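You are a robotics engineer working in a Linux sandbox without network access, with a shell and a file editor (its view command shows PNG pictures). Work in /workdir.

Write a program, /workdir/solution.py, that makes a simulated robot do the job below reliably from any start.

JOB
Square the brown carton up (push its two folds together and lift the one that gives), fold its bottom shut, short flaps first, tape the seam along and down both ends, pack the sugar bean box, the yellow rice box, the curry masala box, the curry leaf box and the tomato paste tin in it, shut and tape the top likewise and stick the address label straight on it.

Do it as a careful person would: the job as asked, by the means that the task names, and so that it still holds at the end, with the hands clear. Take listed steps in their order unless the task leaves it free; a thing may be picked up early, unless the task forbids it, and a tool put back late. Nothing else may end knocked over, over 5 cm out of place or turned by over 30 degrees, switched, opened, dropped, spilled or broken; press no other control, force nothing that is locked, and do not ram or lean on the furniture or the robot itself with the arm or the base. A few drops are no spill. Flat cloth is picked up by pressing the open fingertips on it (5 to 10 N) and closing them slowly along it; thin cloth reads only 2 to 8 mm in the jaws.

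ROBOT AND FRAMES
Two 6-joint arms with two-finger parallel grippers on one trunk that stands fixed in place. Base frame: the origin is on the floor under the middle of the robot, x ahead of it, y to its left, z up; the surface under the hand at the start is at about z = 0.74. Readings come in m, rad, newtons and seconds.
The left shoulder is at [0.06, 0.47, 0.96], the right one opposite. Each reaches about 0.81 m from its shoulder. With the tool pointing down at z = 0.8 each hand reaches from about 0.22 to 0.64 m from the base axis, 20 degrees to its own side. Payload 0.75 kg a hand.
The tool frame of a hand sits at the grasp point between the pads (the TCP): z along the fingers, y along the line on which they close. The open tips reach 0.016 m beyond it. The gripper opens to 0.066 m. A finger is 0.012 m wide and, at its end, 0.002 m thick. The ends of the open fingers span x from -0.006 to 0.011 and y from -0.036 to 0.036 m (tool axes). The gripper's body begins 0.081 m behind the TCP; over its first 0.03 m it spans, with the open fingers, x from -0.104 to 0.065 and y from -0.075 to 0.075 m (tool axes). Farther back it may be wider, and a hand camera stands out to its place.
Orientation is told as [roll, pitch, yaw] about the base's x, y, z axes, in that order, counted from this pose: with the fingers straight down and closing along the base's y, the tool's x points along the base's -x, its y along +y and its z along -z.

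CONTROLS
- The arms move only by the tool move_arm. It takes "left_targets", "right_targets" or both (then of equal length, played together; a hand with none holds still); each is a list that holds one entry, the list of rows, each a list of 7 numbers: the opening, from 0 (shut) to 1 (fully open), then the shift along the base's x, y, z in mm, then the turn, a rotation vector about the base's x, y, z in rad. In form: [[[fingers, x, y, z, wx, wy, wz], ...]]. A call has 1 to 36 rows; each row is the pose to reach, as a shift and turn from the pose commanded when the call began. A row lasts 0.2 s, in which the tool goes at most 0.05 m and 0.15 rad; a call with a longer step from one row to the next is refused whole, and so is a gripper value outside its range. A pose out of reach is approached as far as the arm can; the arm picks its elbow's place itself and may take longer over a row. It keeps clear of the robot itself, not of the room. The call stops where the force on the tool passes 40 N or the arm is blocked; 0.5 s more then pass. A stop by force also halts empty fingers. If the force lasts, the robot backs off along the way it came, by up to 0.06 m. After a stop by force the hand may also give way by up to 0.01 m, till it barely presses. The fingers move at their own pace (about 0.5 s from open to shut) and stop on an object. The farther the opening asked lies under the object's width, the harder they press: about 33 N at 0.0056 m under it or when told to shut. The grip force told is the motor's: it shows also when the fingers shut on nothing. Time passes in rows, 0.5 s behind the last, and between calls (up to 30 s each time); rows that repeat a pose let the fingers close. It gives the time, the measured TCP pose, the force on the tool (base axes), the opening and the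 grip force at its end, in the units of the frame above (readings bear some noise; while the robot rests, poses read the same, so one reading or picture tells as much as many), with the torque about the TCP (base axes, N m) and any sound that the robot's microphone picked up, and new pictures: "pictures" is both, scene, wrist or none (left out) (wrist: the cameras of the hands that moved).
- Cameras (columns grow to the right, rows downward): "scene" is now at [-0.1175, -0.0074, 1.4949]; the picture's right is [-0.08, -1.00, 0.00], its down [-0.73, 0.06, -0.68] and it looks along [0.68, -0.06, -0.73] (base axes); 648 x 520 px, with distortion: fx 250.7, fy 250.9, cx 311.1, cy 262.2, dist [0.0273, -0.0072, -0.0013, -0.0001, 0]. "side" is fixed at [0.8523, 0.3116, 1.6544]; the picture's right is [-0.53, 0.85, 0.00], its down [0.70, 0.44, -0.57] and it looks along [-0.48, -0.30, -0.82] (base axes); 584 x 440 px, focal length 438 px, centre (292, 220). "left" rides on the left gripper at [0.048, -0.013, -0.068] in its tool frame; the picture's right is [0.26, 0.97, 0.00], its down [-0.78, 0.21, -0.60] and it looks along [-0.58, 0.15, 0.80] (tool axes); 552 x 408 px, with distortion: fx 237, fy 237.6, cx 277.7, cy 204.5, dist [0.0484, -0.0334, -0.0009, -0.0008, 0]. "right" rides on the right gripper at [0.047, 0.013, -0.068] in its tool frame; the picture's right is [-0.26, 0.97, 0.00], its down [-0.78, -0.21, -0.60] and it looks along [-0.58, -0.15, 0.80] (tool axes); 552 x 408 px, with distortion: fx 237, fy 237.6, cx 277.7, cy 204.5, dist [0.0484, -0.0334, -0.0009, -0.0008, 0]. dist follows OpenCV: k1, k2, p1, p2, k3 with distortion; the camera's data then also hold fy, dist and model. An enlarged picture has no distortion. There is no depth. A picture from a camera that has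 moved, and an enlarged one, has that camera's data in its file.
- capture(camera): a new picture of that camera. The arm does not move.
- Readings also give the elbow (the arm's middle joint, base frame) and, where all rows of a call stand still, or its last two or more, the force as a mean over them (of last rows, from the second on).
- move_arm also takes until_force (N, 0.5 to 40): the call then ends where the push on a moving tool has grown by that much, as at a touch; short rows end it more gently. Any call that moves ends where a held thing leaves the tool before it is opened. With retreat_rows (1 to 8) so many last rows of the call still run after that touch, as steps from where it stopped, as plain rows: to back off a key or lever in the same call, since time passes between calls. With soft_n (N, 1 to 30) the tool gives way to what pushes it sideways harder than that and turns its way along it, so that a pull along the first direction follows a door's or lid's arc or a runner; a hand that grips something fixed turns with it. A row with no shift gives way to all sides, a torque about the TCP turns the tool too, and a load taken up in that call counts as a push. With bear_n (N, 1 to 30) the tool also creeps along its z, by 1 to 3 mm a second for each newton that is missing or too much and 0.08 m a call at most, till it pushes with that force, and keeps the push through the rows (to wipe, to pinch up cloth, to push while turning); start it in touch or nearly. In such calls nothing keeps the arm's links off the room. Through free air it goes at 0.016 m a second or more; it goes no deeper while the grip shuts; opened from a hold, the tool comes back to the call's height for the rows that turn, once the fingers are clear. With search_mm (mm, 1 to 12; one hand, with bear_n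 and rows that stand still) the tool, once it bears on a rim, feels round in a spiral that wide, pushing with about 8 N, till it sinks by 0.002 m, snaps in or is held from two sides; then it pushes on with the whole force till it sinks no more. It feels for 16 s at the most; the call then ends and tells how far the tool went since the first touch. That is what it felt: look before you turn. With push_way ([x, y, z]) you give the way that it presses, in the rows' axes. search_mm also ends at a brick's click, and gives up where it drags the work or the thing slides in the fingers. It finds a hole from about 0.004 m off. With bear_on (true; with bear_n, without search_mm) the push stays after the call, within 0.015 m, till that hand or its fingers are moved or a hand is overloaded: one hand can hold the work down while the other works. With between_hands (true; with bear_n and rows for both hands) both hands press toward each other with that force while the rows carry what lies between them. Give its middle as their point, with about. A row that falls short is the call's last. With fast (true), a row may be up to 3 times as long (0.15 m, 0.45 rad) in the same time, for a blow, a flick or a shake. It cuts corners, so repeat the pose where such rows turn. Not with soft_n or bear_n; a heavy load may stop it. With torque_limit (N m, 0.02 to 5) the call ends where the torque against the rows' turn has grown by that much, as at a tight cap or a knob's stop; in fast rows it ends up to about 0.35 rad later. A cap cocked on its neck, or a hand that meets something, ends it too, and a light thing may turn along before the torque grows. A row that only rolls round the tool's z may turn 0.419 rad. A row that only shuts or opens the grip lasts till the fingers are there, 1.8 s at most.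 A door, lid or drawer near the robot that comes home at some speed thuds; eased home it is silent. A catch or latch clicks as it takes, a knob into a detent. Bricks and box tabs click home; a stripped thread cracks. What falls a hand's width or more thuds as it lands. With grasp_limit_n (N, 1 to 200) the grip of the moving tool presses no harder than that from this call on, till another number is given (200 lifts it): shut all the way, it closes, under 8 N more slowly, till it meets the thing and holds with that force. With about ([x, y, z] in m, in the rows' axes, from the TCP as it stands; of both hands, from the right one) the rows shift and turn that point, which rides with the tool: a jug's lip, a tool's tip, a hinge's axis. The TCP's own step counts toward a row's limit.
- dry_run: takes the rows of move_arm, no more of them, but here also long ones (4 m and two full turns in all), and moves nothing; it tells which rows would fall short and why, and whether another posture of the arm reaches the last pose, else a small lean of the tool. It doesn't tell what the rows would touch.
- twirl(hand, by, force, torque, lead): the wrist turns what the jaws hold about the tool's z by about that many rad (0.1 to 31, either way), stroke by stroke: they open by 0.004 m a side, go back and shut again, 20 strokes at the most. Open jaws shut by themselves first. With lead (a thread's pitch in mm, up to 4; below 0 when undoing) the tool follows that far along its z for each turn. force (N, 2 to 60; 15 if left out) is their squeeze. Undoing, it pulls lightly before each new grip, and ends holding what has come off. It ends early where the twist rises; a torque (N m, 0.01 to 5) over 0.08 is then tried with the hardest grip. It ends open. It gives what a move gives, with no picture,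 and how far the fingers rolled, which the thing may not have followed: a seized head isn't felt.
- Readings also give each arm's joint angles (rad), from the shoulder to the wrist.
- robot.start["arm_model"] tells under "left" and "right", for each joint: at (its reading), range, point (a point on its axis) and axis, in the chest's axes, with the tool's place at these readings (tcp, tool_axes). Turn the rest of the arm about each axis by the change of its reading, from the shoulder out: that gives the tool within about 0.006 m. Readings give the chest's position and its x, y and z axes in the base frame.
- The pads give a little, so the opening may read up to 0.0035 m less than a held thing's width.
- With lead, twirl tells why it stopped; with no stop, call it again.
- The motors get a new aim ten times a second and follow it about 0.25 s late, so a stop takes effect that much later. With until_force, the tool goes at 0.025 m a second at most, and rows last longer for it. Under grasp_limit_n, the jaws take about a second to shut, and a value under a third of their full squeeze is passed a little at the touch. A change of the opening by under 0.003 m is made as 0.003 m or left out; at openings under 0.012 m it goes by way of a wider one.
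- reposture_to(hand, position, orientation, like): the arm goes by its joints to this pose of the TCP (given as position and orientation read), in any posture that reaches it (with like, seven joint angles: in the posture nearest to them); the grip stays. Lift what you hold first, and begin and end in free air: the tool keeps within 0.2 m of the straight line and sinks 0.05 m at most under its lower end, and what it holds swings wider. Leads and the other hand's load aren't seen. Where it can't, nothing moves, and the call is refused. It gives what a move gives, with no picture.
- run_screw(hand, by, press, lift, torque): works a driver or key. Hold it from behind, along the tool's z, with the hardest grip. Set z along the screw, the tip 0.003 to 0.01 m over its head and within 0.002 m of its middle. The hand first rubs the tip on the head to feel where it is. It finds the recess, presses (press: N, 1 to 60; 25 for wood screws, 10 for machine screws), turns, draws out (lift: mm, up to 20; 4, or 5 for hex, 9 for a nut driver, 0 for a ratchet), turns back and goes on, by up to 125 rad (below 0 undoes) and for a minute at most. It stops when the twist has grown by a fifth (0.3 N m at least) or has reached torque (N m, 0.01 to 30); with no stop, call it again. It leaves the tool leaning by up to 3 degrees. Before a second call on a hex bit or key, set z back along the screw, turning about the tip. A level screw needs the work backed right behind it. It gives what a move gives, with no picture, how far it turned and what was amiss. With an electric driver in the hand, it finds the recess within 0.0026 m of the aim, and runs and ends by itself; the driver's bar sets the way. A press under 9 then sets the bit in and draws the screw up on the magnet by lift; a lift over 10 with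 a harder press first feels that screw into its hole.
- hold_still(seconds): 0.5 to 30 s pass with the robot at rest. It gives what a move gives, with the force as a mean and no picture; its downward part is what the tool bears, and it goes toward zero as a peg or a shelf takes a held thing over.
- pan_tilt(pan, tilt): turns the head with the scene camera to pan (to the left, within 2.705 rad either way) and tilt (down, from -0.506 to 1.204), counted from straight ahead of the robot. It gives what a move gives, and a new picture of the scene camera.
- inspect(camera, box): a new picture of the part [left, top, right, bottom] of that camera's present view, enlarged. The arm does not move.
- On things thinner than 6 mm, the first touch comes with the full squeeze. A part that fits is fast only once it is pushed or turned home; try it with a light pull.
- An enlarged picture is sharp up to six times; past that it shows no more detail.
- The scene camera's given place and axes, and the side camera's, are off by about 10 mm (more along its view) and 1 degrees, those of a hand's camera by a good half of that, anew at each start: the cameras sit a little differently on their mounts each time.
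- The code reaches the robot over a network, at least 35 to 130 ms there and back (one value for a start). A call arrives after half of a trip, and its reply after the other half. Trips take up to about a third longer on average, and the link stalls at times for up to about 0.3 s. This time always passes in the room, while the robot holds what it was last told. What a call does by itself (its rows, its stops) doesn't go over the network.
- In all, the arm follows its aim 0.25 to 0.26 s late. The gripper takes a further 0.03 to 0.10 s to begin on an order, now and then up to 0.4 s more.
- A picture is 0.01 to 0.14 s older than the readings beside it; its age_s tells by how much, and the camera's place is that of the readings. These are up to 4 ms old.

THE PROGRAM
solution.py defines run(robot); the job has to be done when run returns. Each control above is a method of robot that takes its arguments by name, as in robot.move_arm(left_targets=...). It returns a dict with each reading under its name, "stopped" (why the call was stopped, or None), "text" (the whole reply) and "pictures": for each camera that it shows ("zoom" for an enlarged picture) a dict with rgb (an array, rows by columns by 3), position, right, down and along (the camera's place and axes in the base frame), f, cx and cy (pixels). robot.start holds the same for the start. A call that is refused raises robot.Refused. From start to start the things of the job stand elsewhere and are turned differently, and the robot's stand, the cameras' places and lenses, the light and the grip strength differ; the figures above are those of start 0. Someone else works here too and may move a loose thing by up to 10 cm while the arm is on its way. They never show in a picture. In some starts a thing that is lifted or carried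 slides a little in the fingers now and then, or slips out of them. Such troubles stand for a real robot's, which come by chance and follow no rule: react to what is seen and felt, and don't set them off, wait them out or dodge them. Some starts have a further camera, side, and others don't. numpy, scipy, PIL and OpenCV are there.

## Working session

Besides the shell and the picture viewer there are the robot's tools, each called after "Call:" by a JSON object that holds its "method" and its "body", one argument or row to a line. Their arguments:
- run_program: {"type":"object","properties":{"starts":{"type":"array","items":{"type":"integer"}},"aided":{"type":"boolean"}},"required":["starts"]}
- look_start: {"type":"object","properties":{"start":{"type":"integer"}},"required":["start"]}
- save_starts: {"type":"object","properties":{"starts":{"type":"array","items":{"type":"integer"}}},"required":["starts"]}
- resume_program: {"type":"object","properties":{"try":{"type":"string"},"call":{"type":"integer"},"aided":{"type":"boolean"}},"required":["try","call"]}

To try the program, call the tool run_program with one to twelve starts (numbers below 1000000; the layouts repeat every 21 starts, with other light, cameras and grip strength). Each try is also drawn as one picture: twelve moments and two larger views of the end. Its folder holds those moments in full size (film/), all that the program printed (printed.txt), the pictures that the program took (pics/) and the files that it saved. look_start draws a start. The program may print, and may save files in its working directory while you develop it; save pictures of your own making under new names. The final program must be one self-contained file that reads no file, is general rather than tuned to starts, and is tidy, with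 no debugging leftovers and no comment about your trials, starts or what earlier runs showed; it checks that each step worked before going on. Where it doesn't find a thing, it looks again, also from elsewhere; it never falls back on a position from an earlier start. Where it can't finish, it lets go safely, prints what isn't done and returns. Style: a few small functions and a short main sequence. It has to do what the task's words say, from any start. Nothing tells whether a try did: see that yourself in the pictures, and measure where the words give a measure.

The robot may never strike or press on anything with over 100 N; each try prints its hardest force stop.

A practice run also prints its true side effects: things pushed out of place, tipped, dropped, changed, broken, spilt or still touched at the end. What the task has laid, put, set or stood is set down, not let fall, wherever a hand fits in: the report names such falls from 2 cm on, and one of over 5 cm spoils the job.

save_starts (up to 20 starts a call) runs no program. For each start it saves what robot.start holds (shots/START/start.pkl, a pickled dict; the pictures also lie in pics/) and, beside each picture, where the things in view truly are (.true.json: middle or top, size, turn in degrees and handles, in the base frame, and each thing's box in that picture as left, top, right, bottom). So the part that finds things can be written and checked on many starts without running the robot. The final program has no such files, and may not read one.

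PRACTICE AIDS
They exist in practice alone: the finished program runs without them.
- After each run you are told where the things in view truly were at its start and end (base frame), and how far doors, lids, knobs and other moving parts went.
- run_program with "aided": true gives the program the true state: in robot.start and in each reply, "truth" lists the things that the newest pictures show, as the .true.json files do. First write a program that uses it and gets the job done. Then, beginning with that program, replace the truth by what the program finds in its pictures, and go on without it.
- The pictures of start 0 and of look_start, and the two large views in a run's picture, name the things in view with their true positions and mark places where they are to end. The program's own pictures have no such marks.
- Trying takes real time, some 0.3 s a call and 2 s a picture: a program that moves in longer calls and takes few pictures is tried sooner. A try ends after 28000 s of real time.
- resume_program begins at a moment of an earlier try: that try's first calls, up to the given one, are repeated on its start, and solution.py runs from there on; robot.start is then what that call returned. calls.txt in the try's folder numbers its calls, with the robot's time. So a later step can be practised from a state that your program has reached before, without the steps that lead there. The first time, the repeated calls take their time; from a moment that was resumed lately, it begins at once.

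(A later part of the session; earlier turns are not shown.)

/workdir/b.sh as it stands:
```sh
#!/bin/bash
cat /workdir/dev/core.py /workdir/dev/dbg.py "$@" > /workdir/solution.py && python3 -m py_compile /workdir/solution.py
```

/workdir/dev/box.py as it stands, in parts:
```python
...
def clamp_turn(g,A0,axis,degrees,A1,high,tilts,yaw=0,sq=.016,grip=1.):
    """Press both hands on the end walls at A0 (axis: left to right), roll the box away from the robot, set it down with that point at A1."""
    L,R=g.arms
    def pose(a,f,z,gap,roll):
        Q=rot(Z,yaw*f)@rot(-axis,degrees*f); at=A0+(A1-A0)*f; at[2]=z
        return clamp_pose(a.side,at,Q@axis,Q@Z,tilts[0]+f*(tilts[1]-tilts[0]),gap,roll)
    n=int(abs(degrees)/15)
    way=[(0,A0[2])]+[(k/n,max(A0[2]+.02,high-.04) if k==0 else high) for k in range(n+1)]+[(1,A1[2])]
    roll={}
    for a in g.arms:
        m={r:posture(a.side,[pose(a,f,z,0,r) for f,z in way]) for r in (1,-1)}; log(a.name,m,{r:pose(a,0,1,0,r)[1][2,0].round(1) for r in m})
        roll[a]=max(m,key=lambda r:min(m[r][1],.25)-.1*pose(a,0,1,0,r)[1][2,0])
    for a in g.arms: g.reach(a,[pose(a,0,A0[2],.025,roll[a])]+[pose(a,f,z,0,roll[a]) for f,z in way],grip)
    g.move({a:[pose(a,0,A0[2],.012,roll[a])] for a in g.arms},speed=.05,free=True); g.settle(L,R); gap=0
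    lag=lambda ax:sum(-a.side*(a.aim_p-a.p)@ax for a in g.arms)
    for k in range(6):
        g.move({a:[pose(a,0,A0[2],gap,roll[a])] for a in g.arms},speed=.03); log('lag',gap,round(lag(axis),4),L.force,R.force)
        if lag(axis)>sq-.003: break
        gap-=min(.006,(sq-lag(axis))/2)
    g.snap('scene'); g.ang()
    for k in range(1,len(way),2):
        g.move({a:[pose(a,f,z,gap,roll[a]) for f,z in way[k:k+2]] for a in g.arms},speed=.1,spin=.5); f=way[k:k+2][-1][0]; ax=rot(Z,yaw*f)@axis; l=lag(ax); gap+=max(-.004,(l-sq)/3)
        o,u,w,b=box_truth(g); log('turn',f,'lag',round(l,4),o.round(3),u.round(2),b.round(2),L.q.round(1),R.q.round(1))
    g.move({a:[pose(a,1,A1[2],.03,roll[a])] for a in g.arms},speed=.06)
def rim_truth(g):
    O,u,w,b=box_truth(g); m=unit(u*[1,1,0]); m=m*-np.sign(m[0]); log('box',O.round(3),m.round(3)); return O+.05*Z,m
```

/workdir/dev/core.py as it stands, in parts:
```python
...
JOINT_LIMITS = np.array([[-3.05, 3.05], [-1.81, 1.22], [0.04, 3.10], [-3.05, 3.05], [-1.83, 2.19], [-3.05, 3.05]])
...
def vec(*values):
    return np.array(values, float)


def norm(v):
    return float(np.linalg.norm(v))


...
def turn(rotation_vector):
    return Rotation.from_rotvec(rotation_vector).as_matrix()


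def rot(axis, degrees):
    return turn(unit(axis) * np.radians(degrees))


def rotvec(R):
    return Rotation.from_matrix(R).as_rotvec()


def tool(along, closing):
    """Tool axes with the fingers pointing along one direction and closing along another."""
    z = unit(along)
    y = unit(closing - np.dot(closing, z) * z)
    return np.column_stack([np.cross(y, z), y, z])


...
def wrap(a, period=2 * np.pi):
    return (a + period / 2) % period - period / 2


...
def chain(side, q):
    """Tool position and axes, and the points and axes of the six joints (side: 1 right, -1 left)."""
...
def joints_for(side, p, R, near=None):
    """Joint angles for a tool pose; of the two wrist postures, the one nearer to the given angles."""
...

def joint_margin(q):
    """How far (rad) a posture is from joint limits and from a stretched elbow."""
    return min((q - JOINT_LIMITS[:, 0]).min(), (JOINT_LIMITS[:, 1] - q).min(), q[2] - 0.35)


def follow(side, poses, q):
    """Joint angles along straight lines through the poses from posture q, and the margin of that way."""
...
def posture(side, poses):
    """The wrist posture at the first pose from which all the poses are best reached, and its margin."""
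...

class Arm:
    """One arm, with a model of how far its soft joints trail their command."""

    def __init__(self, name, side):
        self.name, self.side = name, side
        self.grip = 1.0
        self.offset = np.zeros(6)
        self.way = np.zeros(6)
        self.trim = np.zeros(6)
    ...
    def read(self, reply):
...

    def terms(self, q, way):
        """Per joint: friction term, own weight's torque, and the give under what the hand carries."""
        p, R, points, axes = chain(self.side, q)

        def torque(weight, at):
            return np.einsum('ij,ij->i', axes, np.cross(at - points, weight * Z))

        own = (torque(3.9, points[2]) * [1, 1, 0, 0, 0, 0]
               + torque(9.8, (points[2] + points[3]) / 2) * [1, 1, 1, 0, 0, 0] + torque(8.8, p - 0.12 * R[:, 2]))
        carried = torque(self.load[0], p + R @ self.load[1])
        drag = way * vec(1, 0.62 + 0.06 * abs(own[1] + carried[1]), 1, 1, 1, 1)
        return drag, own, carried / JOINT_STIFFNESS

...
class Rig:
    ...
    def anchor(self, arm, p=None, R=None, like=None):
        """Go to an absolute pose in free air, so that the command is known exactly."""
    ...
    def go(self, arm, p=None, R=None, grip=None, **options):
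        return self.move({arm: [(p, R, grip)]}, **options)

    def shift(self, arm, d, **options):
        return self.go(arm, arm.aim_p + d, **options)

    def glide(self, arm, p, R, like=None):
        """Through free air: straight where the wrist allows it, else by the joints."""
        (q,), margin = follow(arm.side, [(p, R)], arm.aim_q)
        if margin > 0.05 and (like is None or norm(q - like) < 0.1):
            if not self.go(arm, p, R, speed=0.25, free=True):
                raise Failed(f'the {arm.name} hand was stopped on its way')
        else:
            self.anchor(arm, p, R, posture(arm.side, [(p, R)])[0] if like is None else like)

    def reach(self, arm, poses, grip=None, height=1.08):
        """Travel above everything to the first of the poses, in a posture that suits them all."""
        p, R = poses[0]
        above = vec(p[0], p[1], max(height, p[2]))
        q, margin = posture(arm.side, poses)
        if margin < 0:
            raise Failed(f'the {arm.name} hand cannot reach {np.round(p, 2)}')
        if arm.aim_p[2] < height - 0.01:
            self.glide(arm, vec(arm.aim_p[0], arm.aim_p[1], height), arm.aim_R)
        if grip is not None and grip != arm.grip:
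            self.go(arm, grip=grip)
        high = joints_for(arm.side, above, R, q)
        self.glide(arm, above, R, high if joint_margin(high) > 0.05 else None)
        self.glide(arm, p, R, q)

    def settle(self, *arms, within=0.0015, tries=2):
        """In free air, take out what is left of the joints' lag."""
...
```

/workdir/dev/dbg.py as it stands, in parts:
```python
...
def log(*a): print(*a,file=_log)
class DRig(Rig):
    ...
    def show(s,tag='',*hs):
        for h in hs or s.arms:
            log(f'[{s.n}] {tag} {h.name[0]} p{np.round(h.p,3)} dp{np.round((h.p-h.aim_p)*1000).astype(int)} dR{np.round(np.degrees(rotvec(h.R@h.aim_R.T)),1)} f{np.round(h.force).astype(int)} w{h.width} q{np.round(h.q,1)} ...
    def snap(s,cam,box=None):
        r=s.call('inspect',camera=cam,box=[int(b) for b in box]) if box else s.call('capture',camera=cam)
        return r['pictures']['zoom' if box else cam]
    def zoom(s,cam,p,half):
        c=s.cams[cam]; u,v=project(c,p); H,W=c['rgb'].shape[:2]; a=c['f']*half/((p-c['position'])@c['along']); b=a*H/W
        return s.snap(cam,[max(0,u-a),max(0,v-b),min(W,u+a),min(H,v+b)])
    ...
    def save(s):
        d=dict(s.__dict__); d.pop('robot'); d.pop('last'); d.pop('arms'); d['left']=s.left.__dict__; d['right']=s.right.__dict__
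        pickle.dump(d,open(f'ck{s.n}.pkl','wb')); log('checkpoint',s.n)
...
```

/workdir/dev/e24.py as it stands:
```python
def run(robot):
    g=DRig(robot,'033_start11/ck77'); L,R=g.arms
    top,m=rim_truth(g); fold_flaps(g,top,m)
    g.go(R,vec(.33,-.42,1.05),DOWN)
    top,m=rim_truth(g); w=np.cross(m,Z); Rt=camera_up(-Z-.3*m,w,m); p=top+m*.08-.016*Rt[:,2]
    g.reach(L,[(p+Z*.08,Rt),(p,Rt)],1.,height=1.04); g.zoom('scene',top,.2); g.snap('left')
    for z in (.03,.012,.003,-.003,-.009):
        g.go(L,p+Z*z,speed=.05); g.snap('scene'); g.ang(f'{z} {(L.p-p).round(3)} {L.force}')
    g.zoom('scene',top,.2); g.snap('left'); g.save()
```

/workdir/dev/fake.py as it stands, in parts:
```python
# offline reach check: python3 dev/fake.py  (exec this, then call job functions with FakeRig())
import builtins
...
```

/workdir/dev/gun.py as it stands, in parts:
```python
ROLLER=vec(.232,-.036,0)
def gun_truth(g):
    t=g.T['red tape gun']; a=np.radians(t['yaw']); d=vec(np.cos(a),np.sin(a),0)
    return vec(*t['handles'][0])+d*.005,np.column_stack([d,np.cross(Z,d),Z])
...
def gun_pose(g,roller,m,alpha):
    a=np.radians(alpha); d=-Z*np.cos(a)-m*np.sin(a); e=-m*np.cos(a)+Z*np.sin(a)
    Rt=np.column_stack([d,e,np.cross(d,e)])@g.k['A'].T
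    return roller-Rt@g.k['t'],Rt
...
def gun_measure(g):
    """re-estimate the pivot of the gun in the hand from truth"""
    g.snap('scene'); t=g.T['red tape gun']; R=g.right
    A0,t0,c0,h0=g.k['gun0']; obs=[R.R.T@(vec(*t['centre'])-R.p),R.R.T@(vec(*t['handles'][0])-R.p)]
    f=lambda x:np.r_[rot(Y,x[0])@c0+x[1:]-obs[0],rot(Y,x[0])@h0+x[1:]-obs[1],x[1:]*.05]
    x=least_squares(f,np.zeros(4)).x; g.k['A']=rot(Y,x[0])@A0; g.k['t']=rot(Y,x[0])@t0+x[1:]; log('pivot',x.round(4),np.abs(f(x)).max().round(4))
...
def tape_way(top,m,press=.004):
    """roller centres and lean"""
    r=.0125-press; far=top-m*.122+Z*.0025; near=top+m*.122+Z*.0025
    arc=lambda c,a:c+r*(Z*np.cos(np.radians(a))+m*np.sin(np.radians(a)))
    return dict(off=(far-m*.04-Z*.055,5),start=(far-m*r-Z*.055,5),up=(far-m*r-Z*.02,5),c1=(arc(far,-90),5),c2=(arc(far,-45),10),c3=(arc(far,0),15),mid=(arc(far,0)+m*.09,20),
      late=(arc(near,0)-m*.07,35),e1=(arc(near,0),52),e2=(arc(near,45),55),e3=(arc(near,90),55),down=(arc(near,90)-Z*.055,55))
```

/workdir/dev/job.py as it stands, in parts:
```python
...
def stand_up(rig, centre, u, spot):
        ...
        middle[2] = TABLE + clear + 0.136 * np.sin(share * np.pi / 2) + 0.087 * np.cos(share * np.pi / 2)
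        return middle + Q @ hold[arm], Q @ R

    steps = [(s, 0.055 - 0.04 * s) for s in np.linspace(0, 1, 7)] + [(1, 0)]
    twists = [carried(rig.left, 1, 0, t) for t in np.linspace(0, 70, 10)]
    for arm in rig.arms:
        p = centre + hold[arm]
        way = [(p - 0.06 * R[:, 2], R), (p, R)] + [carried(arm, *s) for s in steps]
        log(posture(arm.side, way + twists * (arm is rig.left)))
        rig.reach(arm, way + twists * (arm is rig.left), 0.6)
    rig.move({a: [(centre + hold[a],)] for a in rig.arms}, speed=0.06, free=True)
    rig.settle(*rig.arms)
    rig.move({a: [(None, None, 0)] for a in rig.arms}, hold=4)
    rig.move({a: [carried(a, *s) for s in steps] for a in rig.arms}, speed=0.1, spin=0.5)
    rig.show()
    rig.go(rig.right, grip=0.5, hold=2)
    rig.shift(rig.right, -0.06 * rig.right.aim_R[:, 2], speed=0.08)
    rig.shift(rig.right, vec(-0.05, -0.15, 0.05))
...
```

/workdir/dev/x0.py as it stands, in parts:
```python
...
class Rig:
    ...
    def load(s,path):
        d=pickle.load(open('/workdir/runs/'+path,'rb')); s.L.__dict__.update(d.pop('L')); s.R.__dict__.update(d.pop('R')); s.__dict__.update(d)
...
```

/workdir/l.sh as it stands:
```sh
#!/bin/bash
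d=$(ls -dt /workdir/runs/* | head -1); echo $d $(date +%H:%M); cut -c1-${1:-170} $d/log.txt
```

```bash
cd /workdir && cat > dev/e27.py <<'E'
def run(robot):
    g=DRig(robot,'039_start11/ck138'); L,R=g.arms
    top,m=rim_truth(g); w=np.cross(m,Z); far=top-m*.122+Z*.0025+w*.006
    def to(along,up,a,pic=True,speed=.03):
        c=far+m*along+Z*up; g.go(R,*gun_pose(g,c,m,a),speed=speed,hold=2); roller=R.p+R.R@g.k['t']
        if pic: g.zoom('scene',roller,.1)
        log(g.n,along,up,a,(np.array([m,w,Z])@(roller-c)*1000).round(),(np.array([m,w,Z])@R.force).round(),L.force,[t['centre'] for t in g.last['truth'] if t['name']=='brown carton'] if pic else '')
    for a in (-.02,-.008,-.002,.004): to(a,-.045,3,False)
    to(.009,-.045,3); g.save()
    to(.009,-.02,3); to(.009,-.002,3); to(.009,.006,8); to(.03,.004,15); to(.07,.002,15); gun_measure(g); g.save()
E
./b.sh dev/gun.py dev/box.py dev/job.py dev/e27.py
```

```text
(no output)
```

Call:
{"method": "resume_program", "body": {
  "try": "039_start11",
  "call": 138,
  "aided": true
}}

```text
start 11: the program ran to its end; ended at 235 s after 18 calls; force stops 0; side effects: pk carton back bottom is still touched; pk gun is still touched; picture: runs/040_start11/film.png
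truly, at the start (base frame, m): brown carton middle [0.376, 0.075, 0.742], turned -90.0 degrees; sugar bean box middle [0.261, 0.299, 0.761], turned -174.0 degrees; brown carton inside top [0.331, 0.075, 0.828], turned -90.0 degrees; yellow rice box middle [0.339, 0.416, 0.761], turned -121.0 degrees; curry masala box middle [0.463, 0.358, 0.755], turned 91.0 degrees; curry leaf box middle [0.564, 0.127, 0.754], turned -107.0 degrees; tomato paste tin middle [0.271, -0.285, 0.759], turned -90.0 degrees; address label middle [0.591, 0.3, 0.815], turned -90.0 degrees; brown carton back wall middle [0.376, -0.095, 0.752], turned to 178.0 degrees (shut 90.0, open 0.0); brown carton back bottom flap middle [0.282, -0.095, 0.752], turned to 0.0 degrees (shut 90.0, open 0.0); brown carton right bottom flap middle [0.286, -0.13, 0.745], turned to -0.0 degrees (shut 90.0, open 0.0); brown carton back top flap middle [0.47, -0.095, 0.752], turned to 0.0 degrees (shut 90.0, open 0.0); brown carton right top flap middle [0.466, -0.13, 0.745], turned to -0.0 degrees (shut 90.0, open 0.0); brown carton front bottom flap middle [0.282, 0.075, 0.742], turned to 0.0 degrees (shut 90.0, open 0.0); brown carton left wall middle [0.376, 0.11, 0.749], turned to 2.0 degrees (shut 90.0, open 0.0); brown carton left bottom flap middle [0.286, 0.11, 0.749], turned to 0.0 degrees (shut 90.0, open 0.0)
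truly, at the end (base frame, m): brown carton middle [0.308, -0.089, 0.876], turned -23.0 degrees; sugar bean box middle [0.261, 0.299, 0.761], turned -174.0 degrees; brown carton inside top [0.341, -0.009, 0.921], turned -23.0 degrees; yellow rice box middle [0.339, 0.416, 0.761], turned -121.0 degrees; curry masala box middle [0.463, 0.358, 0.755], turned 91.0 degrees; tomato paste tin middle [0.271, -0.285, 0.759], turned -90.0 degrees; address label middle [0.591, 0.3, 0.815], turned -90.0 degrees; brown carton left bottom flap middle [0.271, 0.018, 0.923], turned to 90.3 degrees (shut 90.0, open 0.0); red tape gun middle [0.406, -0.037, 1.091], turned -27.0 degrees; brown carton left wall middle [0.232, 0.037, 0.876], turned to 87.7 degrees (shut 90.0, open 0.0); brown carton front bottom flap middle [0.324, -0.049, 0.927], turned to 90.2 degrees (shut 90.0, open 0.0); brown carton back bottom flap middle [0.364, 0.029, 0.927], turned to 90.3 degrees (shut 90.0, open 0.0); brown carton back wall middle [0.38, 0.068, 0.876], turned to 92.3 degrees (shut 90.0, open 0.0); brown carton left top flap middle [0.232, 0.037, 0.787], turned to -0.0 degrees (shut 90.0, open 0.0); brown carton right bottom flap middle [0.417, -0.039, 0.92], turned to 94.0 degrees (shut 90.0, open 0.0); brown carton front top flap middle [0.308, -0.088, 0.783], turned to 1.2 degrees (shut 90.0, open 0.0)
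truly, parts that move: brown carton back wall turns from 90 (shut) to 0 (open) degrees: 178 at the start, 92.3 to 178 on the way, 92.3 at the end; brown carton back bottom flap turns from 90 (shut) to 0 (open) degrees: 0 at the start, 0 to 90.3 on the way, 90.3 at the end; brown carton right bottom flap turns from 90 (shut) to 0 (open) degrees: -0 at the start, -0 to 94 on the way, 94 at the end; brown carton back top flap turns from 90 (shut) to 0 (open) degrees: 0 at the start, 0 to 0 on the way, 0 at the end; brown carton right top flap turns from 90 (shut) to 0 (open) degrees: -0 at the start, -0 to -0 on the way, -0 at the end; brown carton front bottom flap turns from 90 (shut) to 0 (open) degrees: 0 at the start, 0 to 90.2 on the way, 90.2 at the end; brown carton left wall turns from 90 (shut) to 0 (open) degrees: 2 at the start, 2 to 87.7 on the way, 87.7 at the end; brown carton left bottom flap turns from 90 (shut) to 0 (open) degrees: 0 at the start, 0 to 90.3 on the way, 90.3 at the end
```

```bash
cd /workdir && ./l.sh 220; python3 mont.py last '*zoom*' 3 460
```

```text
/workdir/runs/040_start11 01:26
box [ 0.344 -0.01   0.876] [-0.917  0.4   -0.   ]
140 -0.02 -0.045 3 [ 1. -1. -4.] [-1.  1. -8.] [-3.2  0.2 17.7] 
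141 -0.008 -0.045 3 [-1. -3. -8.] [-5.  5. -4.] [-2.3  1.2 17.8] 
142 -0.002 -0.045 3 [-7. -3. -7.] [-8.  8. -4.] [-2.9  0.4 17.6] 
143 0.004 -0.045 3 [-12.  -5.  -7.] [-9.  9. -2.] [-2.9  0.3 17.7] 
[144]  text: ['heard: rip']
145 0.009 -0.045 3 [-16.  -5.  -7.] [-10.   8.  -3.] [-2.6  1.1 17.9] [[0.307, -0.089, 0.876]]
checkpoint 145
[146]  text: ['heard: rip']
147 0.009 -0.02 3 [-16.  -4.  -6.] [-4.  1. -7.] [-3.3  0.5 17.3] [[0.307, -0.089, 0.876]]
[148]  text: ['heard: rip']
149 0.009 -0.002 3 [-15.  -3.  -3.] [-5. -2. -6.] [-2.4  0.4 16.4] [[0.307, -0.089, 0.876]]
151 0.009 0.006 8 [-7. -1. -1.] [-7.  8.  0.] [-2.3  0.2 17.1] [[0.307, -0.089, 0.876]]
153 0.03 0.004 15 [-1.  2.  2.] [-4.  7.  1.] [-3.2  0.1 17. ] [[0.308, -0.089, 0.876]]
[154]  text: ['heard: rip']
155 0.07 0.002 15 [-2.  3.  4.] [-3.  8.  2.] [-2.3  0.7 17.3] [[0.308, -0.089, 0.876]]
pivot [ 9.3624  0.001  -0.0033  0.0018] 0.0017
checkpoint 156
/workdir/runs/040_start11 6
```

View /workdir/tmp/m.png

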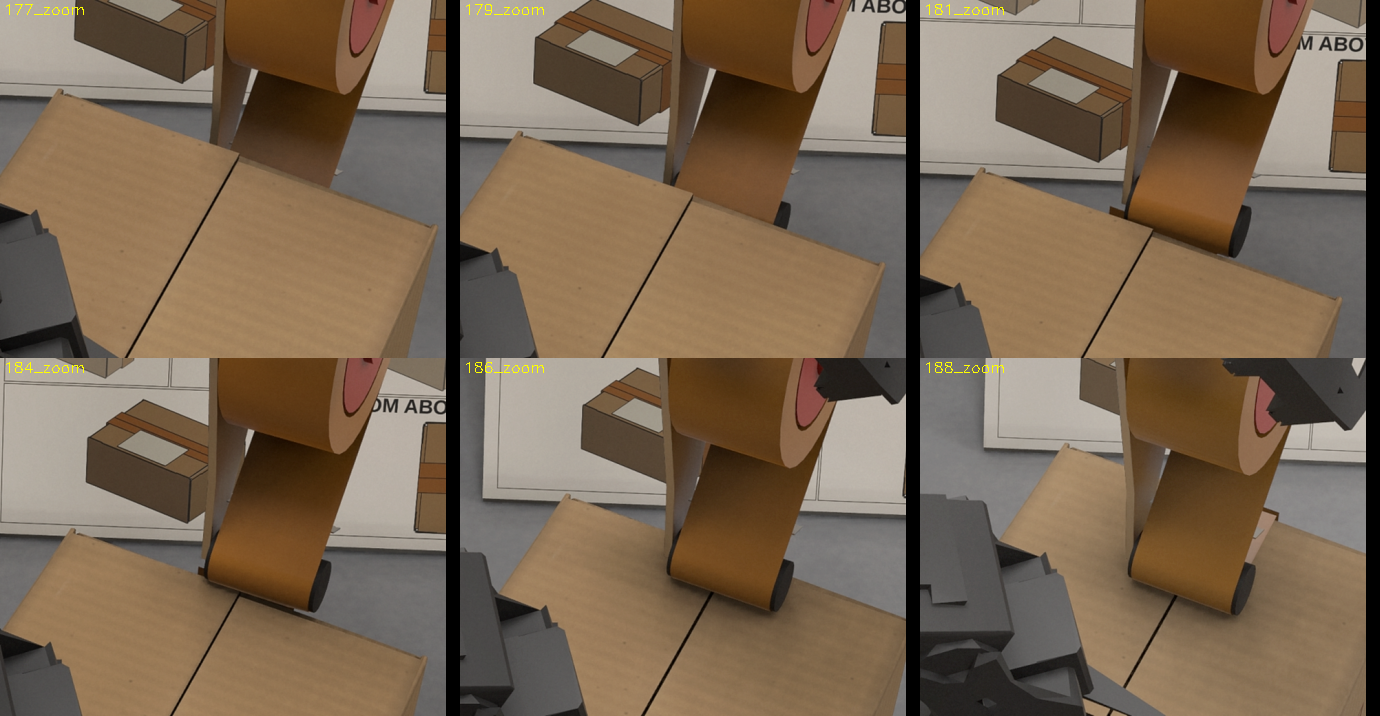

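```bash
cd /workdir
python3 - <<'E'
import cv2,numpy as np
ims=[]
for s in range(20):
    im=cv2.imread(f'shots/{s}/pics/000_scene.png')[170:400,130:560]
    g=np.clip(110/im.mean(),1,1.8); im=np.clip(255*(im/255.)**(1/g**.8),0,255).astype(np.uint8)
    im=cv2.resize(im,None,fx=.9,fy=.9); cv2.putText(im,str(s),(3,14),0,.6,(0,255,255),2); ims.append(im)
cv2.imwrite('tmp/m.png',np.vstack([np.hstack(ims[i:i+4]) for i in range(0,20,4)]))
E
cat tmp/lay.py | head -40
```

```text
import json,glob,cv2,numpy as np
ims=[]
for s in range(20):
    T={}
    for f in glob.glob(f'/workdir/shots/{s}/pics/*.true.json'):
        for t in json.load(open(f))['things']: T[t['name']]=t
    im=np.full((200,290,3),255,np.uint8); K=250
    px=lambda x,y:(int(145-y*K),int(200-(x-.1)*K))
    def rect(c,sz,yaw,col,th=-1):
        a=np.radians(yaw); u=np.array([np.cos(a),np.sin(a)]); v=np.array([-u[1],u[0]])
        cv2.fillPoly(im,[np.array([px(*(c[:2]+i*u*sz[0]/2+j*v*sz[1]/2)) for i,j in((1,1),(1,-1),(-1,-1),(-1,1))])],col) if th<0 else cv2.polylines(im,[np.array([px(*(c[:2]+i*u*sz[0]/2+j*v*sz[1]/2)) for i,j in((1,1),(1,-1),(-1,-1),(-1,1))])],True,col,1)
    if 'brown carton' not in T:
        i=T['brown carton inside']; a=np.radians(i['yaw']); T['brown carton']=dict(yaw=i['yaw'],centre=[i['top'][0]-.045*np.sin(a),i['top'][1]+.045*np.cos(a),.742])
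    c=T['brown carton']; a=np.radians(c['yaw']); rect(np.array(c['centre'][:2])+.085*np.array([np.cos(a),np.sin(a)]),(.41,.27),c['yaw'],(150,200,230))
    for n,col in (('sugar bean box',(0,0,255)),('yellow rice box',(255,0,0)),('curry masala box',(0,140,255)),('curry leaf box',(0,160,0)),('tomato paste tin',(200,0,200)),('red tape gun',(0,0,130)),('label feeder',(60,60,60)),('address label',(200,200,200)),('leaflet',(0,0,0))):
        if n in T: rect(np.array(T[n]['centre']),T[n]['size'],T[n]['yaw'],col)
    rect(np.array([.345,-.02]),(.245,.175),0,(0,0,0),1); cv2.line(im,px(.2,.6),px(.2,-.6),(128,128,128))
    cv2.putText(im,str(s),(3,14),0,.5,(0,0,0)); im[:,-1]=0; im[-1]=0; ims.append(im)
cv2.imwrite('/workdir/tmp/m.png',np.vstack([np.hstack(ims[i:i+5]) for i in range(0,20,5)]))
```

View /workdir/tmp/m.png

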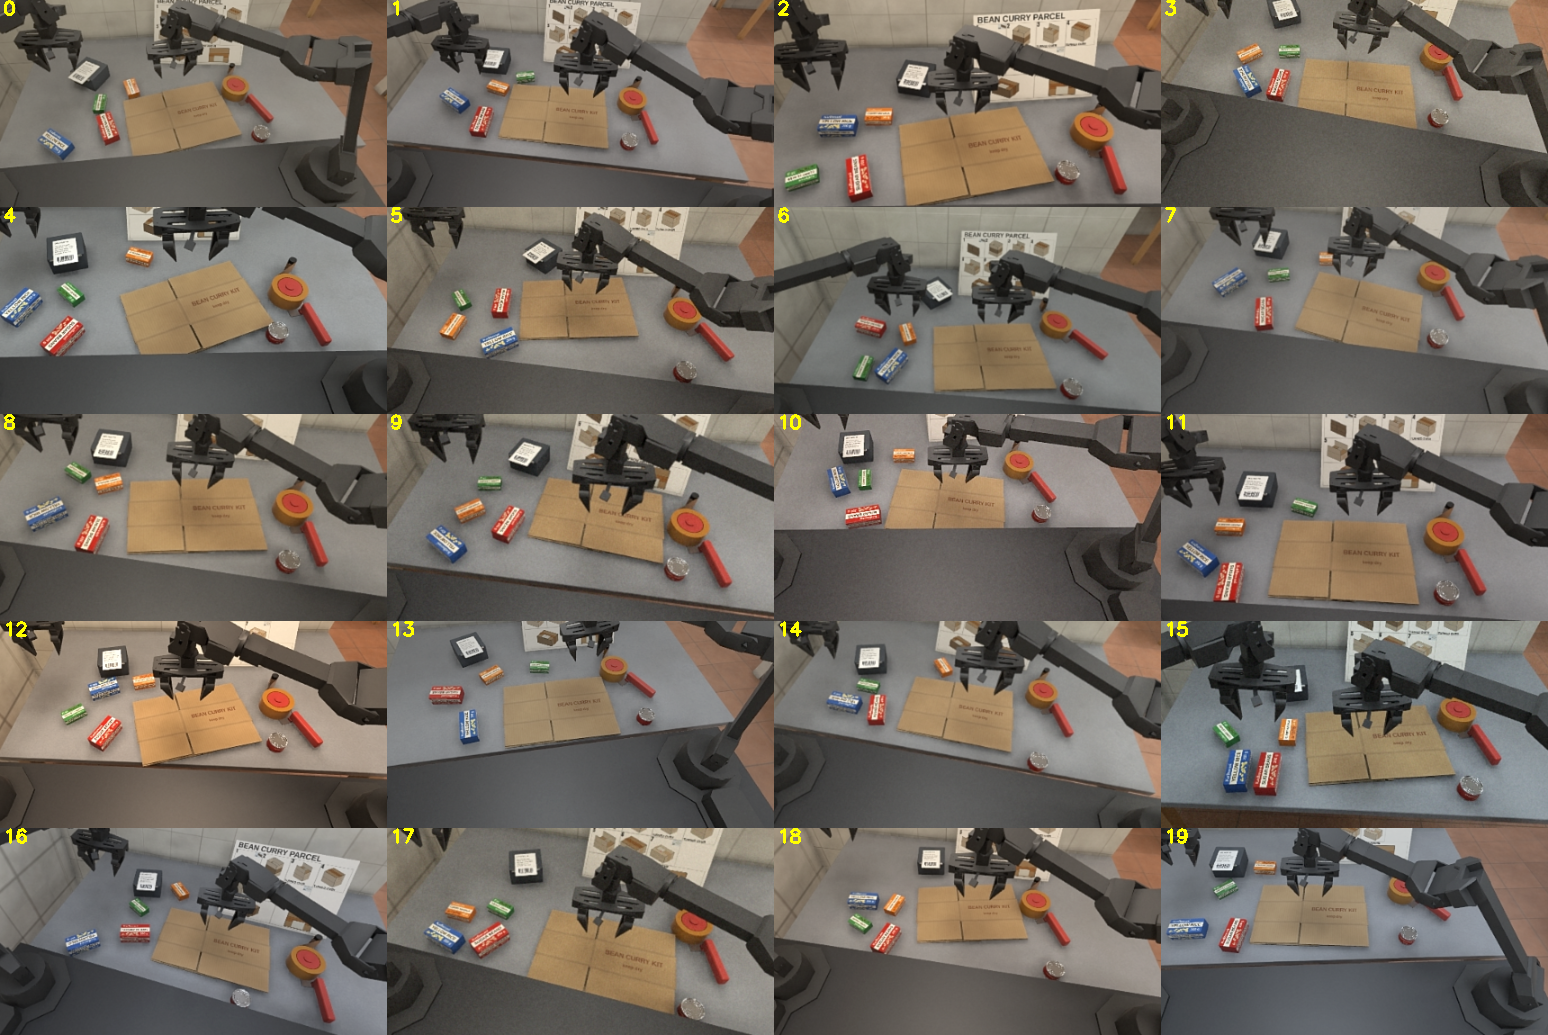

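```bash
cd /workdir && cat > tmp/r5.py <<'E'
import pickle
for f in ('core','fake','gun'): exec(open(f'/workdir/dev/{f}.py').read())
np.set_printoptions(precision=2,suppress=True,linewidth=200)
st=pickle.load(open('shots/0/start.pkl','rb')); print([j['range'] for j in st['arm_model']['right']['joints']] if 'joints' in st['arm_model']['right'] else st['arm_model']['right'])
def grip(beta,at=.04):
    b=np.radians(beta); Rt=tool(-Z*np.cos(b)+X*np.sin(b),-Y); p=X*at-Z*.006
    class G: k=dict(A=Rt.T,t=Rt.T@(ROLLER-p))
    return G
for beta in (50,):
 G=grip(beta)
 for cx,cy in ((.344,-.01),(.39,-.04)):
  for z in (.926,.844):
   for hd in (0,10,23,35):
    top=vec(cx,cy,z); m=rot(Z,-hd)@-X
    W=tape_way(top,m); P=[gun_pose(G,v[0],m,v[1]) for v in W.values()]
    q,mg=posture(1,P); way,_=follow(1,P,q)
    print(cx,z,hd,round(mg,2),way[0],way[6],way[-1],P[-1][0])
for H,yaw in (((.34,-.39),12),((.335,-.36),5),((.45,-.33),30),((.5,-.3),40),((.4,-.36),20),((.4,-.36),-10)):
    a=np.radians(yaw); d=vec(np.cos(a),np.sin(a),0); e=np.cross(Z,d); b=np.radians(42)
    Rt=tool(-Z*np.cos(b)+d*np.sin(b),-e); p=vec(*H,.77)+d*.04-Z*.006
    print(H,yaw,joints_for(1,p,Rt),joints_for(1,p+Z*.06,Rt),joints_for(1,p+Z*.25,Rt))
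E
python3 tmp/r5.py
```

```text
{'at': [0.93358, 0.43179, 0.0, 1.07949, 0.00122, 1.64602, 0.93113], 'range': [[-3.05433, 3.05433], [-1.81514, 1.22173], [0.0, 0.0], [0.03491, 3.10669], [-3.05433, 3.05433], [-1.8326, 2.19911], [-3.05433, 3.05433]], 'point': [[0.06, -0.47, -0.0481], [0.06, -0.47, 0.0], [0.06, -0.47, 0.0], [0.1669, -0.3256, 0.2475], [0.2857, -0.1651, 0.2594], [0.3451, -0.0849, 0.2653], [0.344, -0.0862, 0.1606]], 'axis': [[0.0, 0.0, 1.0], [-0.8037, 0.595, 0.0], [0.0, 0.0, 0.0], [-0.8037, 0.595, 0.0], [0.5939, 0.8023, 0.0594], [-0.8038, 0.5949, 0.0011], [-0.0104, -0.0121, -0.9999]], 'slides': [False, False, False, False, False, False, False], 'tcp': [0.3431, -0.0873, 0.0656], 'tool_axes': [[-1.0, -0.0016, 0.0096], [-0.0017, 0.9999, -0.0121], [-0.0096, -0.0121, -0.9999]]}
0.344 0.926 0 -0.15 [ 0.64  0.94  0.2   0.5   1.49 -0.87] [ 0.97  0.18  1.3   0.19  0.92 -0.79] [ 1.88  0.12  1.97 -1.36  0.95  0.76] [ 0.08 -0.    1.01]
0.344 0.926 10 0.18 [ 0.63  0.69  0.66  0.44  1.24 -0.83] [ 1.03  0.17  1.31 -0.01  0.9  -0.49] [ 1.87  0.33  1.67 -1.25  1.11  0.7 ] [0.08 0.04 1.01]
0.344 0.926 23 0.48 [ 0.62  0.44  1.08  0.34  0.99 -0.67] [ 1.1   0.19  1.28 -0.27  0.95 -0.12] [ 1.82  0.62  1.17 -1.15  1.34  0.57] [0.1  0.1  1.01]
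0.344 0.926 35 -0.15 [ 0.64  0.28  1.33  0.18  0.85 -0.42] [ 1.16  0.23  1.22 -0.45  1.06  0.16] [ 1.75  1.14  0.2  -1.13  1.67  0.21] [0.13 0.15 1.01]
0.344 0.844 0 0.28 [ 0.64  0.85  0.63  0.54  1.19 -1.04] [ 0.97  0.19  1.56  0.25  0.65 -0.87] [ 1.88  0.29  2.07 -1.55  0.92  1.09] [ 0.08 -0.    0.93]
0.344 0.844 10 0.41 [ 0.63  0.65  1.    0.51  0.97 -0.98] [ 1.03  0.18  1.57 -0.02  0.63 -0.49] [ 1.87  0.47  1.76 -1.37  1.05  0.95] [0.08 0.04 0.93]
0.344 0.844 23 0.45 [ 0.62  0.47  1.31  0.42  0.75 -0.79] [ 1.1   0.2   1.54 -0.35  0.69 -0.01] [ 1.82  0.73  1.28 -1.2   1.26  0.76] [0.1  0.1  0.93]
0.344 0.844 35 -0.09 [ 0.64  0.32  1.54  0.24  0.6  -0.5 ] [ 1.16  0.24  1.48 -0.55  0.82  0.33] [ 1.75  1.11  0.53 -1.12  1.54  0.48] [0.13 0.15 0.93]
0.39 0.926 0 -0.15 [ 0.55  0.96  0.2   0.54  1.52 -0.95] [ 0.84  0.19  1.28  0.29  0.96 -0.94] [ 1.77  0.    2.13 -1.43  0.85  0.79] [ 0.12 -0.03  1.01]
0.39 0.926 10 -0.15 [ 0.53  0.93  0.2   0.46  1.47 -0.81] [ 0.89  0.18  1.3   0.1   0.9  -0.66] [ 1.77  0.21  1.85 -1.31  1.01  0.74] [0.13 0.01 1.01]
0.39 0.926 23 0.44 [ 0.52  0.54  0.91  0.39  1.09 -0.75] [ 0.96  0.18  1.29 -0.16  0.92 -0.29] [ 1.74  0.49  1.41 -1.19  1.23  0.63] [0.15 0.07 1.01]
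0.39 0.926 35 0.27 [ 0.53  0.36  1.21  0.26  0.91 -0.55] [ 1.03  0.21  1.25 -0.37  1.    0.03] [ 1.68  0.81  0.83 -1.12  1.47  0.45] [0.17 0.12 1.01]
0.39 0.844 0 -0.15 [ 0.55  1.08  0.2   0.54  1.42 -1.01] [ 0.84  0.2   1.54  0.38  0.7  -1.06] [ 1.77  0.19  2.23 -1.69  0.84  1.17] [ 0.12 -0.03  0.93]
0.39 0.844 10 0.38 [ 0.53  0.76  0.8   0.52  1.09 -1.02] [ 0.89  0.19  1.56  0.14  0.64 -0.71] [ 1.77  0.36  1.94 -1.47  0.97  1.02] [0.13 0.01 0.93]
0.39 0.844 23 0.44 [ 0.52  0.55  1.18  0.46  0.84 -0.89] [ 0.96  0.19  1.55 -0.21  0.65 -0.22] [ 1.74  0.61  1.5  -1.27  1.16  0.84] [0.15 0.07 0.93]
0.39 0.844 35 0.33 [ 0.53  0.4   1.43  0.34  0.67 -0.66] [ 1.03  0.22  1.51 -0.46  0.75  0.17] [ 1.68  0.89  0.97 -1.15  1.38  0.65] [0.17 0.12 0.93]
(0.34, -0.39) 12 [ 0.31  0.41  2.65 -3.03  0.65 -0.01] [ 0.31  0.1   2.67 -2.95  0.37 -0.1 ] [ 0.31 -0.49  2.37 -0.13  0.54 -2.95]
(0.335, -0.36) 5 [ 0.51  0.41  2.62 -2.66  0.63 -0.08] [ 0.51  0.12  2.63 -2.38  0.41 -0.4 ] [ 0.51 -0.45  2.34 -0.49  0.62 -2.41]
(0.45, -0.33) 30 [0.29 0.53 2.2  2.68 0.35 0.27] [0.29 0.34 2.21 2.28 0.2  0.67] [ 0.29 -0.06  1.98  0.31  0.53  2.7 ]
(0.5, -0.3) 40 [0.29 0.63 1.95 2.02 0.3  0.8 ] [0.29 0.47 1.96 1.51 0.27 1.33] [0.29 0.13 1.74 0.46 0.64 2.45]
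(0.4, -0.36) 20 [0.3  0.46 2.42 3.07 0.47 0.03] [0.3  0.23 2.44 3.01 0.26 0.09] [ 0.3  -0.25  2.18  0.07  0.49  3.04]
(0.4, -0.36) -10 [ 0.47  0.48  2.37 -2.2   0.52 -0.36] [ 0.47  0.26  2.38 -1.84  0.43 -0.77] [ 0.47 -0.21  2.13 -0.67  0.71 -2.09]
```

```bash
cd /workdir && python3 - <<'E'
s=open('dev/core.py').read()
a=s.index("def joint_margin(q):"); b=s.index("class Arm:")
s=s[:a]+s[b:]
s=s.replace('''    def terms(self, q, way):
''','''    def margin(self, q):
        """How far (rad) a posture is from joint limits and from a stretched elbow."""
        q = q - self.offset
        return min((q - JOINT_LIMITS[:, 0]).min(), (JOINT_LIMITS[:, 1] - q).min(), q[2] - 0.35)

    def follow(self, poses, q):
        """Joint angles along straight lines through the poses from posture q, and the margin of that way."""
        way, worst = [], self.margin(q)
        for p1, R1 in poses:
            p0, R0 = chain(self.side, q)[:2]
            spin = rotvec(R1 @ R0.T)
            count = int(max(norm(p1 - p0) / 0.03, norm(spin) / 0.12)) + 1
            for t in np.arange(1, count + 1) / count:
                last, q = q, joints_for(self.side, p0 + t * (p1 - p0), turn(t * spin) @ R0, q)
                worst = min(worst, self.margin(q), max(0.6 - np.abs(q - last).max(), 0.03))
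            way.append(q)
        return way, worst

    def posture(self, poses):
        """The wrist posture at the first pose from which all the poses are best reached, and its margin."""
        q = joints_for(self.side, *poses[0])
        options = [q, wrap(q * [1, 1, 1, 1, -1, 1] + [0, 0, 0, np.pi, 0, np.pi])]
        margins = [self.follow(poses, q)[1] for q in options]
        best = int(np.argmax([min(m, 0.3) - 0.01 * np.abs(q[[3, 5]]).sum() for m, q in zip(margins, options)]))
        return options[best], margins[best]

    def terms(self, q, way):
''')
s=s.replace("follow(arm.side, [(p, R)], arm.aim_q)","arm.follow([(p, R)], arm.aim_q)").replace("posture(arm.side, [(p, R)])","arm.posture([(p, R)])").replace("posture(arm.side, poses)","arm.posture(poses)").replace("joint_margin(high)","arm.margin(high)")
open('dev/core.py','w').write(s)
s=open('dev/fake.py').read().replace("joint_margin(q)","a.margin(q)"); open('dev/fake.py','w').write(s)
s=open('dev/job.py').read().replace("        log(posture(arm.side, way + twists * (arm is rig.left)))\n",""); open('dev/job.py','w').write(s)
s=open('dev/box.py').read().replace("posture(a.side,","a.posture("); open('dev/box.py','w').write(s)
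s=open('dev/gun.py').read()
s+='''
def take_gun3(g,beta=44,at=.04,deep=.006):
    R=g.right; g.snap('scene'); H,G=gun_truth(g); d,e,s=G.T; t=g.T['red tape gun']; p=H+d*at-Z*deep
    for tilt in (0,2,-2,4,-4,6,-6):
        Rt=rot(d,tilt)@tool(rot(e,-beta)@-Z,-e); way=[(p+Z*.05,Rt),(p,Rt)]
        if R.posture(way)[1]>.025: break
    log('tilt',tilt,R.posture(way))
    g.reach(R,way,1.,height=.95); g.go(R,p,speed=.08,free=True); g.settle(R)
    g.go(R,grip=0,hold=4); g.show('shut',R); g.k['home']=(p,Rt); g.snap('scene'); H,G=gun_truth(g); t=g.T['red tape gun']; loc=lambda v:R.R.T@(vec(*v)-R.p)
    g.k['A']=R.R.T@G; g.k['t']=loc(H+G@ROLLER); g.k['gun0']=(g.k['A'],g.k['t'],loc(t['centre']),loc(t['handles'][0]))
    R.load=(4.,loc(t['centre'])); g.go(R,p+Z*.05,speed=.06); gun_measure(g); g.show('lift',R)
'''
open('dev/gun.py','w').write(s)
E
grep -n "joint_margin\|posture(\|follow(" dev/core.py dev/job.py dev/box.py dev/e7.py dev/e9.py dev/e24.py | cut -c1-120
cat > dev/e28.py <<'E'
def run(robot):
    g=DRig(robot,'037_start11/ck119'); L,R=g.arms
    top,m=rim_truth(g); g.shift(L,-Z*.005,speed=.03); w=np.cross(m,Z); far=top-m*.122+Z*.0025
    take_gun3(g); Rt=R.aim_R
    g.anchor(R,vec(.36,-.36,1.02),Rt,R.q); g.show('up',R); gun_measure(g)
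    p,Ru=gun_pose(g,far-m*.04-Z*.045,m,3); q=R.posture([(p,Ru),gun_pose(g,far+m*.25,m,55)])[0]; p1=p+vec(-.05,-.17,.04)
    g.anchor(R,p1,Ru,joints_for(1,p1,Ru,q)); g.show('upright',R); gun_measure(g)
    g.go(R,*gun_pose(g,far-m*.04-Z*.045,m,3),speed=.1,free=True); g.settle(R); gun_measure(g); g.k['far']=far,m; g.save()
    g.zoom('scene',far+Z*.1,.2); g.snap('right')
E
./b.sh dev/gun.py dev/box.py dev/job.py dev/e28.py
```

```text
dev/core.py:126:    def follow(self, poses, q):
dev/core.py:139:    def posture(self, poses):
dev/core.py:143:        margins = [self.follow(poses, q)[1] for q in options]
dev/core.py:303:        (q,), margin = arm.follow([(p, R)], arm.aim_q)
dev/core.py:308:            self.anchor(arm, p, R, arm.posture([(p, R)])[0] if like is None else like)
dev/core.py:314:        q, margin = arm.posture(poses)
dev/box.py:28:        m={r:a.posture([pose(a,f,z,0,r) for f,z in way]) for r in (1,-1)}; log(a.name,m,{r:pose(a,0,1,0,r)
```

Call:
{"method": "resume_program", "body": {
  "try": "037_start11",
  "call": 119,
  "aided": true
}}

```text
start 11: the program ran to its end; ended at 219 s after 22 calls; force stops 0; side effects: pk carton back bottom is still touched; pk carton front bottom is still touched; pk gun is still touched; picture: runs/041_start11/film.png
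truly, at the start (base frame, m): brown carton middle [0.376, 0.075, 0.742], turned -90.0 degrees; sugar bean box middle [0.261, 0.299, 0.761], turned -174.0 degrees; brown carton inside top [0.331, 0.075, 0.828], turned -90.0 degrees; yellow rice box middle [0.339, 0.416, 0.761], turned -121.0 degrees; curry masala box middle [0.463, 0.358, 0.755], turned 91.0 degrees; curry leaf box middle [0.564, 0.127, 0.754], turned -107.0 degrees; tomato paste tin middle [0.271, -0.285, 0.759], turned -90.0 degrees; address label middle [0.591, 0.3, 0.815], turned -90.0 degrees; brown carton back wall middle [0.376, -0.095, 0.752], turned to 178.0 degrees (shut 90.0, open 0.0); brown carton back bottom flap middle [0.282, -0.095, 0.752], turned to 0.0 degrees (shut 90.0, open 0.0); brown carton right bottom flap middle [0.286, -0.13, 0.745], turned to -0.0 degrees (shut 90.0, open 0.0); brown carton back top flap middle [0.47, -0.095, 0.752], turned to 0.0 degrees (shut 90.0, open 0.0); brown carton right top flap middle [0.466, -0.13, 0.745], turned to -0.0 degrees (shut 90.0, open 0.0); brown carton front bottom flap middle [0.282, 0.075, 0.742], turned to 0.0 degrees (shut 90.0, open 0.0); brown carton left wall middle [0.376, 0.11, 0.749], turned to 2.0 degrees (shut 90.0, open 0.0); brown carton left bottom flap middle [0.286, 0.11, 0.749], turned to 0.0 degrees (shut 90.0, open 0.0)
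truly, at the end (base frame, m): brown carton middle [0.307, -0.089, 0.876], turned -23.0 degrees; sugar bean box middle [0.261, 0.299, 0.761], turned -174.0 degrees; brown carton inside top [0.341, -0.009, 0.921], turned -23.0 degrees; yellow rice box middle [0.339, 0.416, 0.761], turned -121.0 degrees; curry masala box middle [0.463, 0.358, 0.755], turned 91.0 degrees; curry leaf box middle [0.564, 0.127, 0.754], turned -107.0 degrees; tomato paste tin middle [0.271, -0.285, 0.759], turned -90.0 degrees; address label middle [0.591, 0.3, 0.815], turned -90.0 degrees; brown carton left bottom flap middle [0.271, 0.018, 0.923], turned to 90.2 degrees (shut 90.0, open 0.0); red tape gun middle [0.536, -0.095, 1.031], turned -30.0 degrees; brown carton left wall middle [0.231, 0.036, 0.876], turned to 87.7 degrees (shut 90.0, open 0.0); brown carton front bottom flap middle [0.324, -0.05, 0.928], turned to 89.1 degrees (shut 90.0, open 0.0); brown carton back bottom flap middle [0.364, 0.028, 0.927], turned to 90.3 degrees (shut 90.0, open 0.0); brown carton back wall middle [0.38, 0.068, 0.876], turned to 92.3 degrees (shut 90.0, open 0.0); brown carton left top flap middle [0.231, 0.036, 0.787], turned to -0.0 degrees (shut 90.0, open 0.0); brown carton right bottom flap middle [0.417, -0.039, 0.92], turned to 94.0 degrees (shut 90.0, open 0.0)
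truly, parts that move: brown carton back wall turns from 90 (shut) to 0 (open) degrees: 178 at the start, 92.3 to 178 on the way, 92.3 at the end; brown carton back bottom flap turns from 90 (shut) to 0 (open) degrees: 0 at the start, 0 to 90.3 on the way, 90.3 at the end; brown carton right bottom flap turns from 90 (shut) to 0 (open) degrees: -0 at the start, -0 to 94 on the way, 94 at the end; brown carton back top flap turns from 90 (shut) to 0 (open) degrees: 0 at the start, 0 to 0 on the way, 0 at the end; brown carton right top flap turns from 90 (shut) to 0 (open) degrees: -0 at the start, -0 to -0 on the way, -0 at the end; brown carton front bottom flap turns from 90 (shut) to 0 (open) degrees: 0 at the start, 0 to 89.1 on the way, 89.1 at the end; brown carton left wall turns from 90 (shut) to 0 (open) degrees: 2 at the start, 2 to 87.7 on the way, 87.7 at the end; brown carton left bottom flap turns from 90 (shut) to 0 (open) degrees: 0 at the start, 0 to 90.2 on the way, 90.2 at the end
```

```bash
cd /workdir && ./l.sh 220; python3 mont.py last '*scene*,*zoom*,*right' 3 460
```

```text
/workdir/runs/041_start11 01:29
box [ 0.344 -0.01   0.876] [-0.917  0.4   -0.   ]
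tilt 0 (array([ 0.4654,  0.1843,  2.6651, -2.7078,  0.4938, -0.1752]), np.float64(0.27746233057833214))
[128] shut r p[ 0.377 -0.356  0.762] dp[ 2  0 -1] dR[ 0.  -0.4  0.1] f[-2 -1  3] w0.0217 q[ 0.5  0.4  2.6 -2.8  0.7 -0. ]
pivot [-0.76   -0.0004 -0.0007 -0.0001] 0.0002
[131] lift r p[ 0.375 -0.356  0.811] dp[ 0  0 -2] dR[-0.1  0.   0.4] f[  3   3 -12] w0.0217 q[ 0.5  0.2  2.7 -2.7  0.5 -0.2]
[132] up r p[ 0.359 -0.364  1.012] dp[-1 -4 -8] dR[-1.4  1.9 -0.7] f[ 2  0 -8] w0.0217 q[ 0.5 -0.5  2.4 -0.4  0.6 -2.6]
pivot [-4.0194 -0.0014 -0.0019  0.0001] 0.0007
[134] upright r p[ 0.47  -0.249  1.111] dp[ 4  0 -3] dR[-0.1  0.4  0.3] f[ 6  1 -2] w0.0217 q[ 0.3  0.   1.5  0.6  1.1 -1. ]
pivot [-5.0867 -0.0036  0.0044  0.0017] 0.0007
pivot [-4.8248 -0.0032  0.0038  0.0015] 0.0007
checkpoint 139
/workdir/runs/041_start11 9
```

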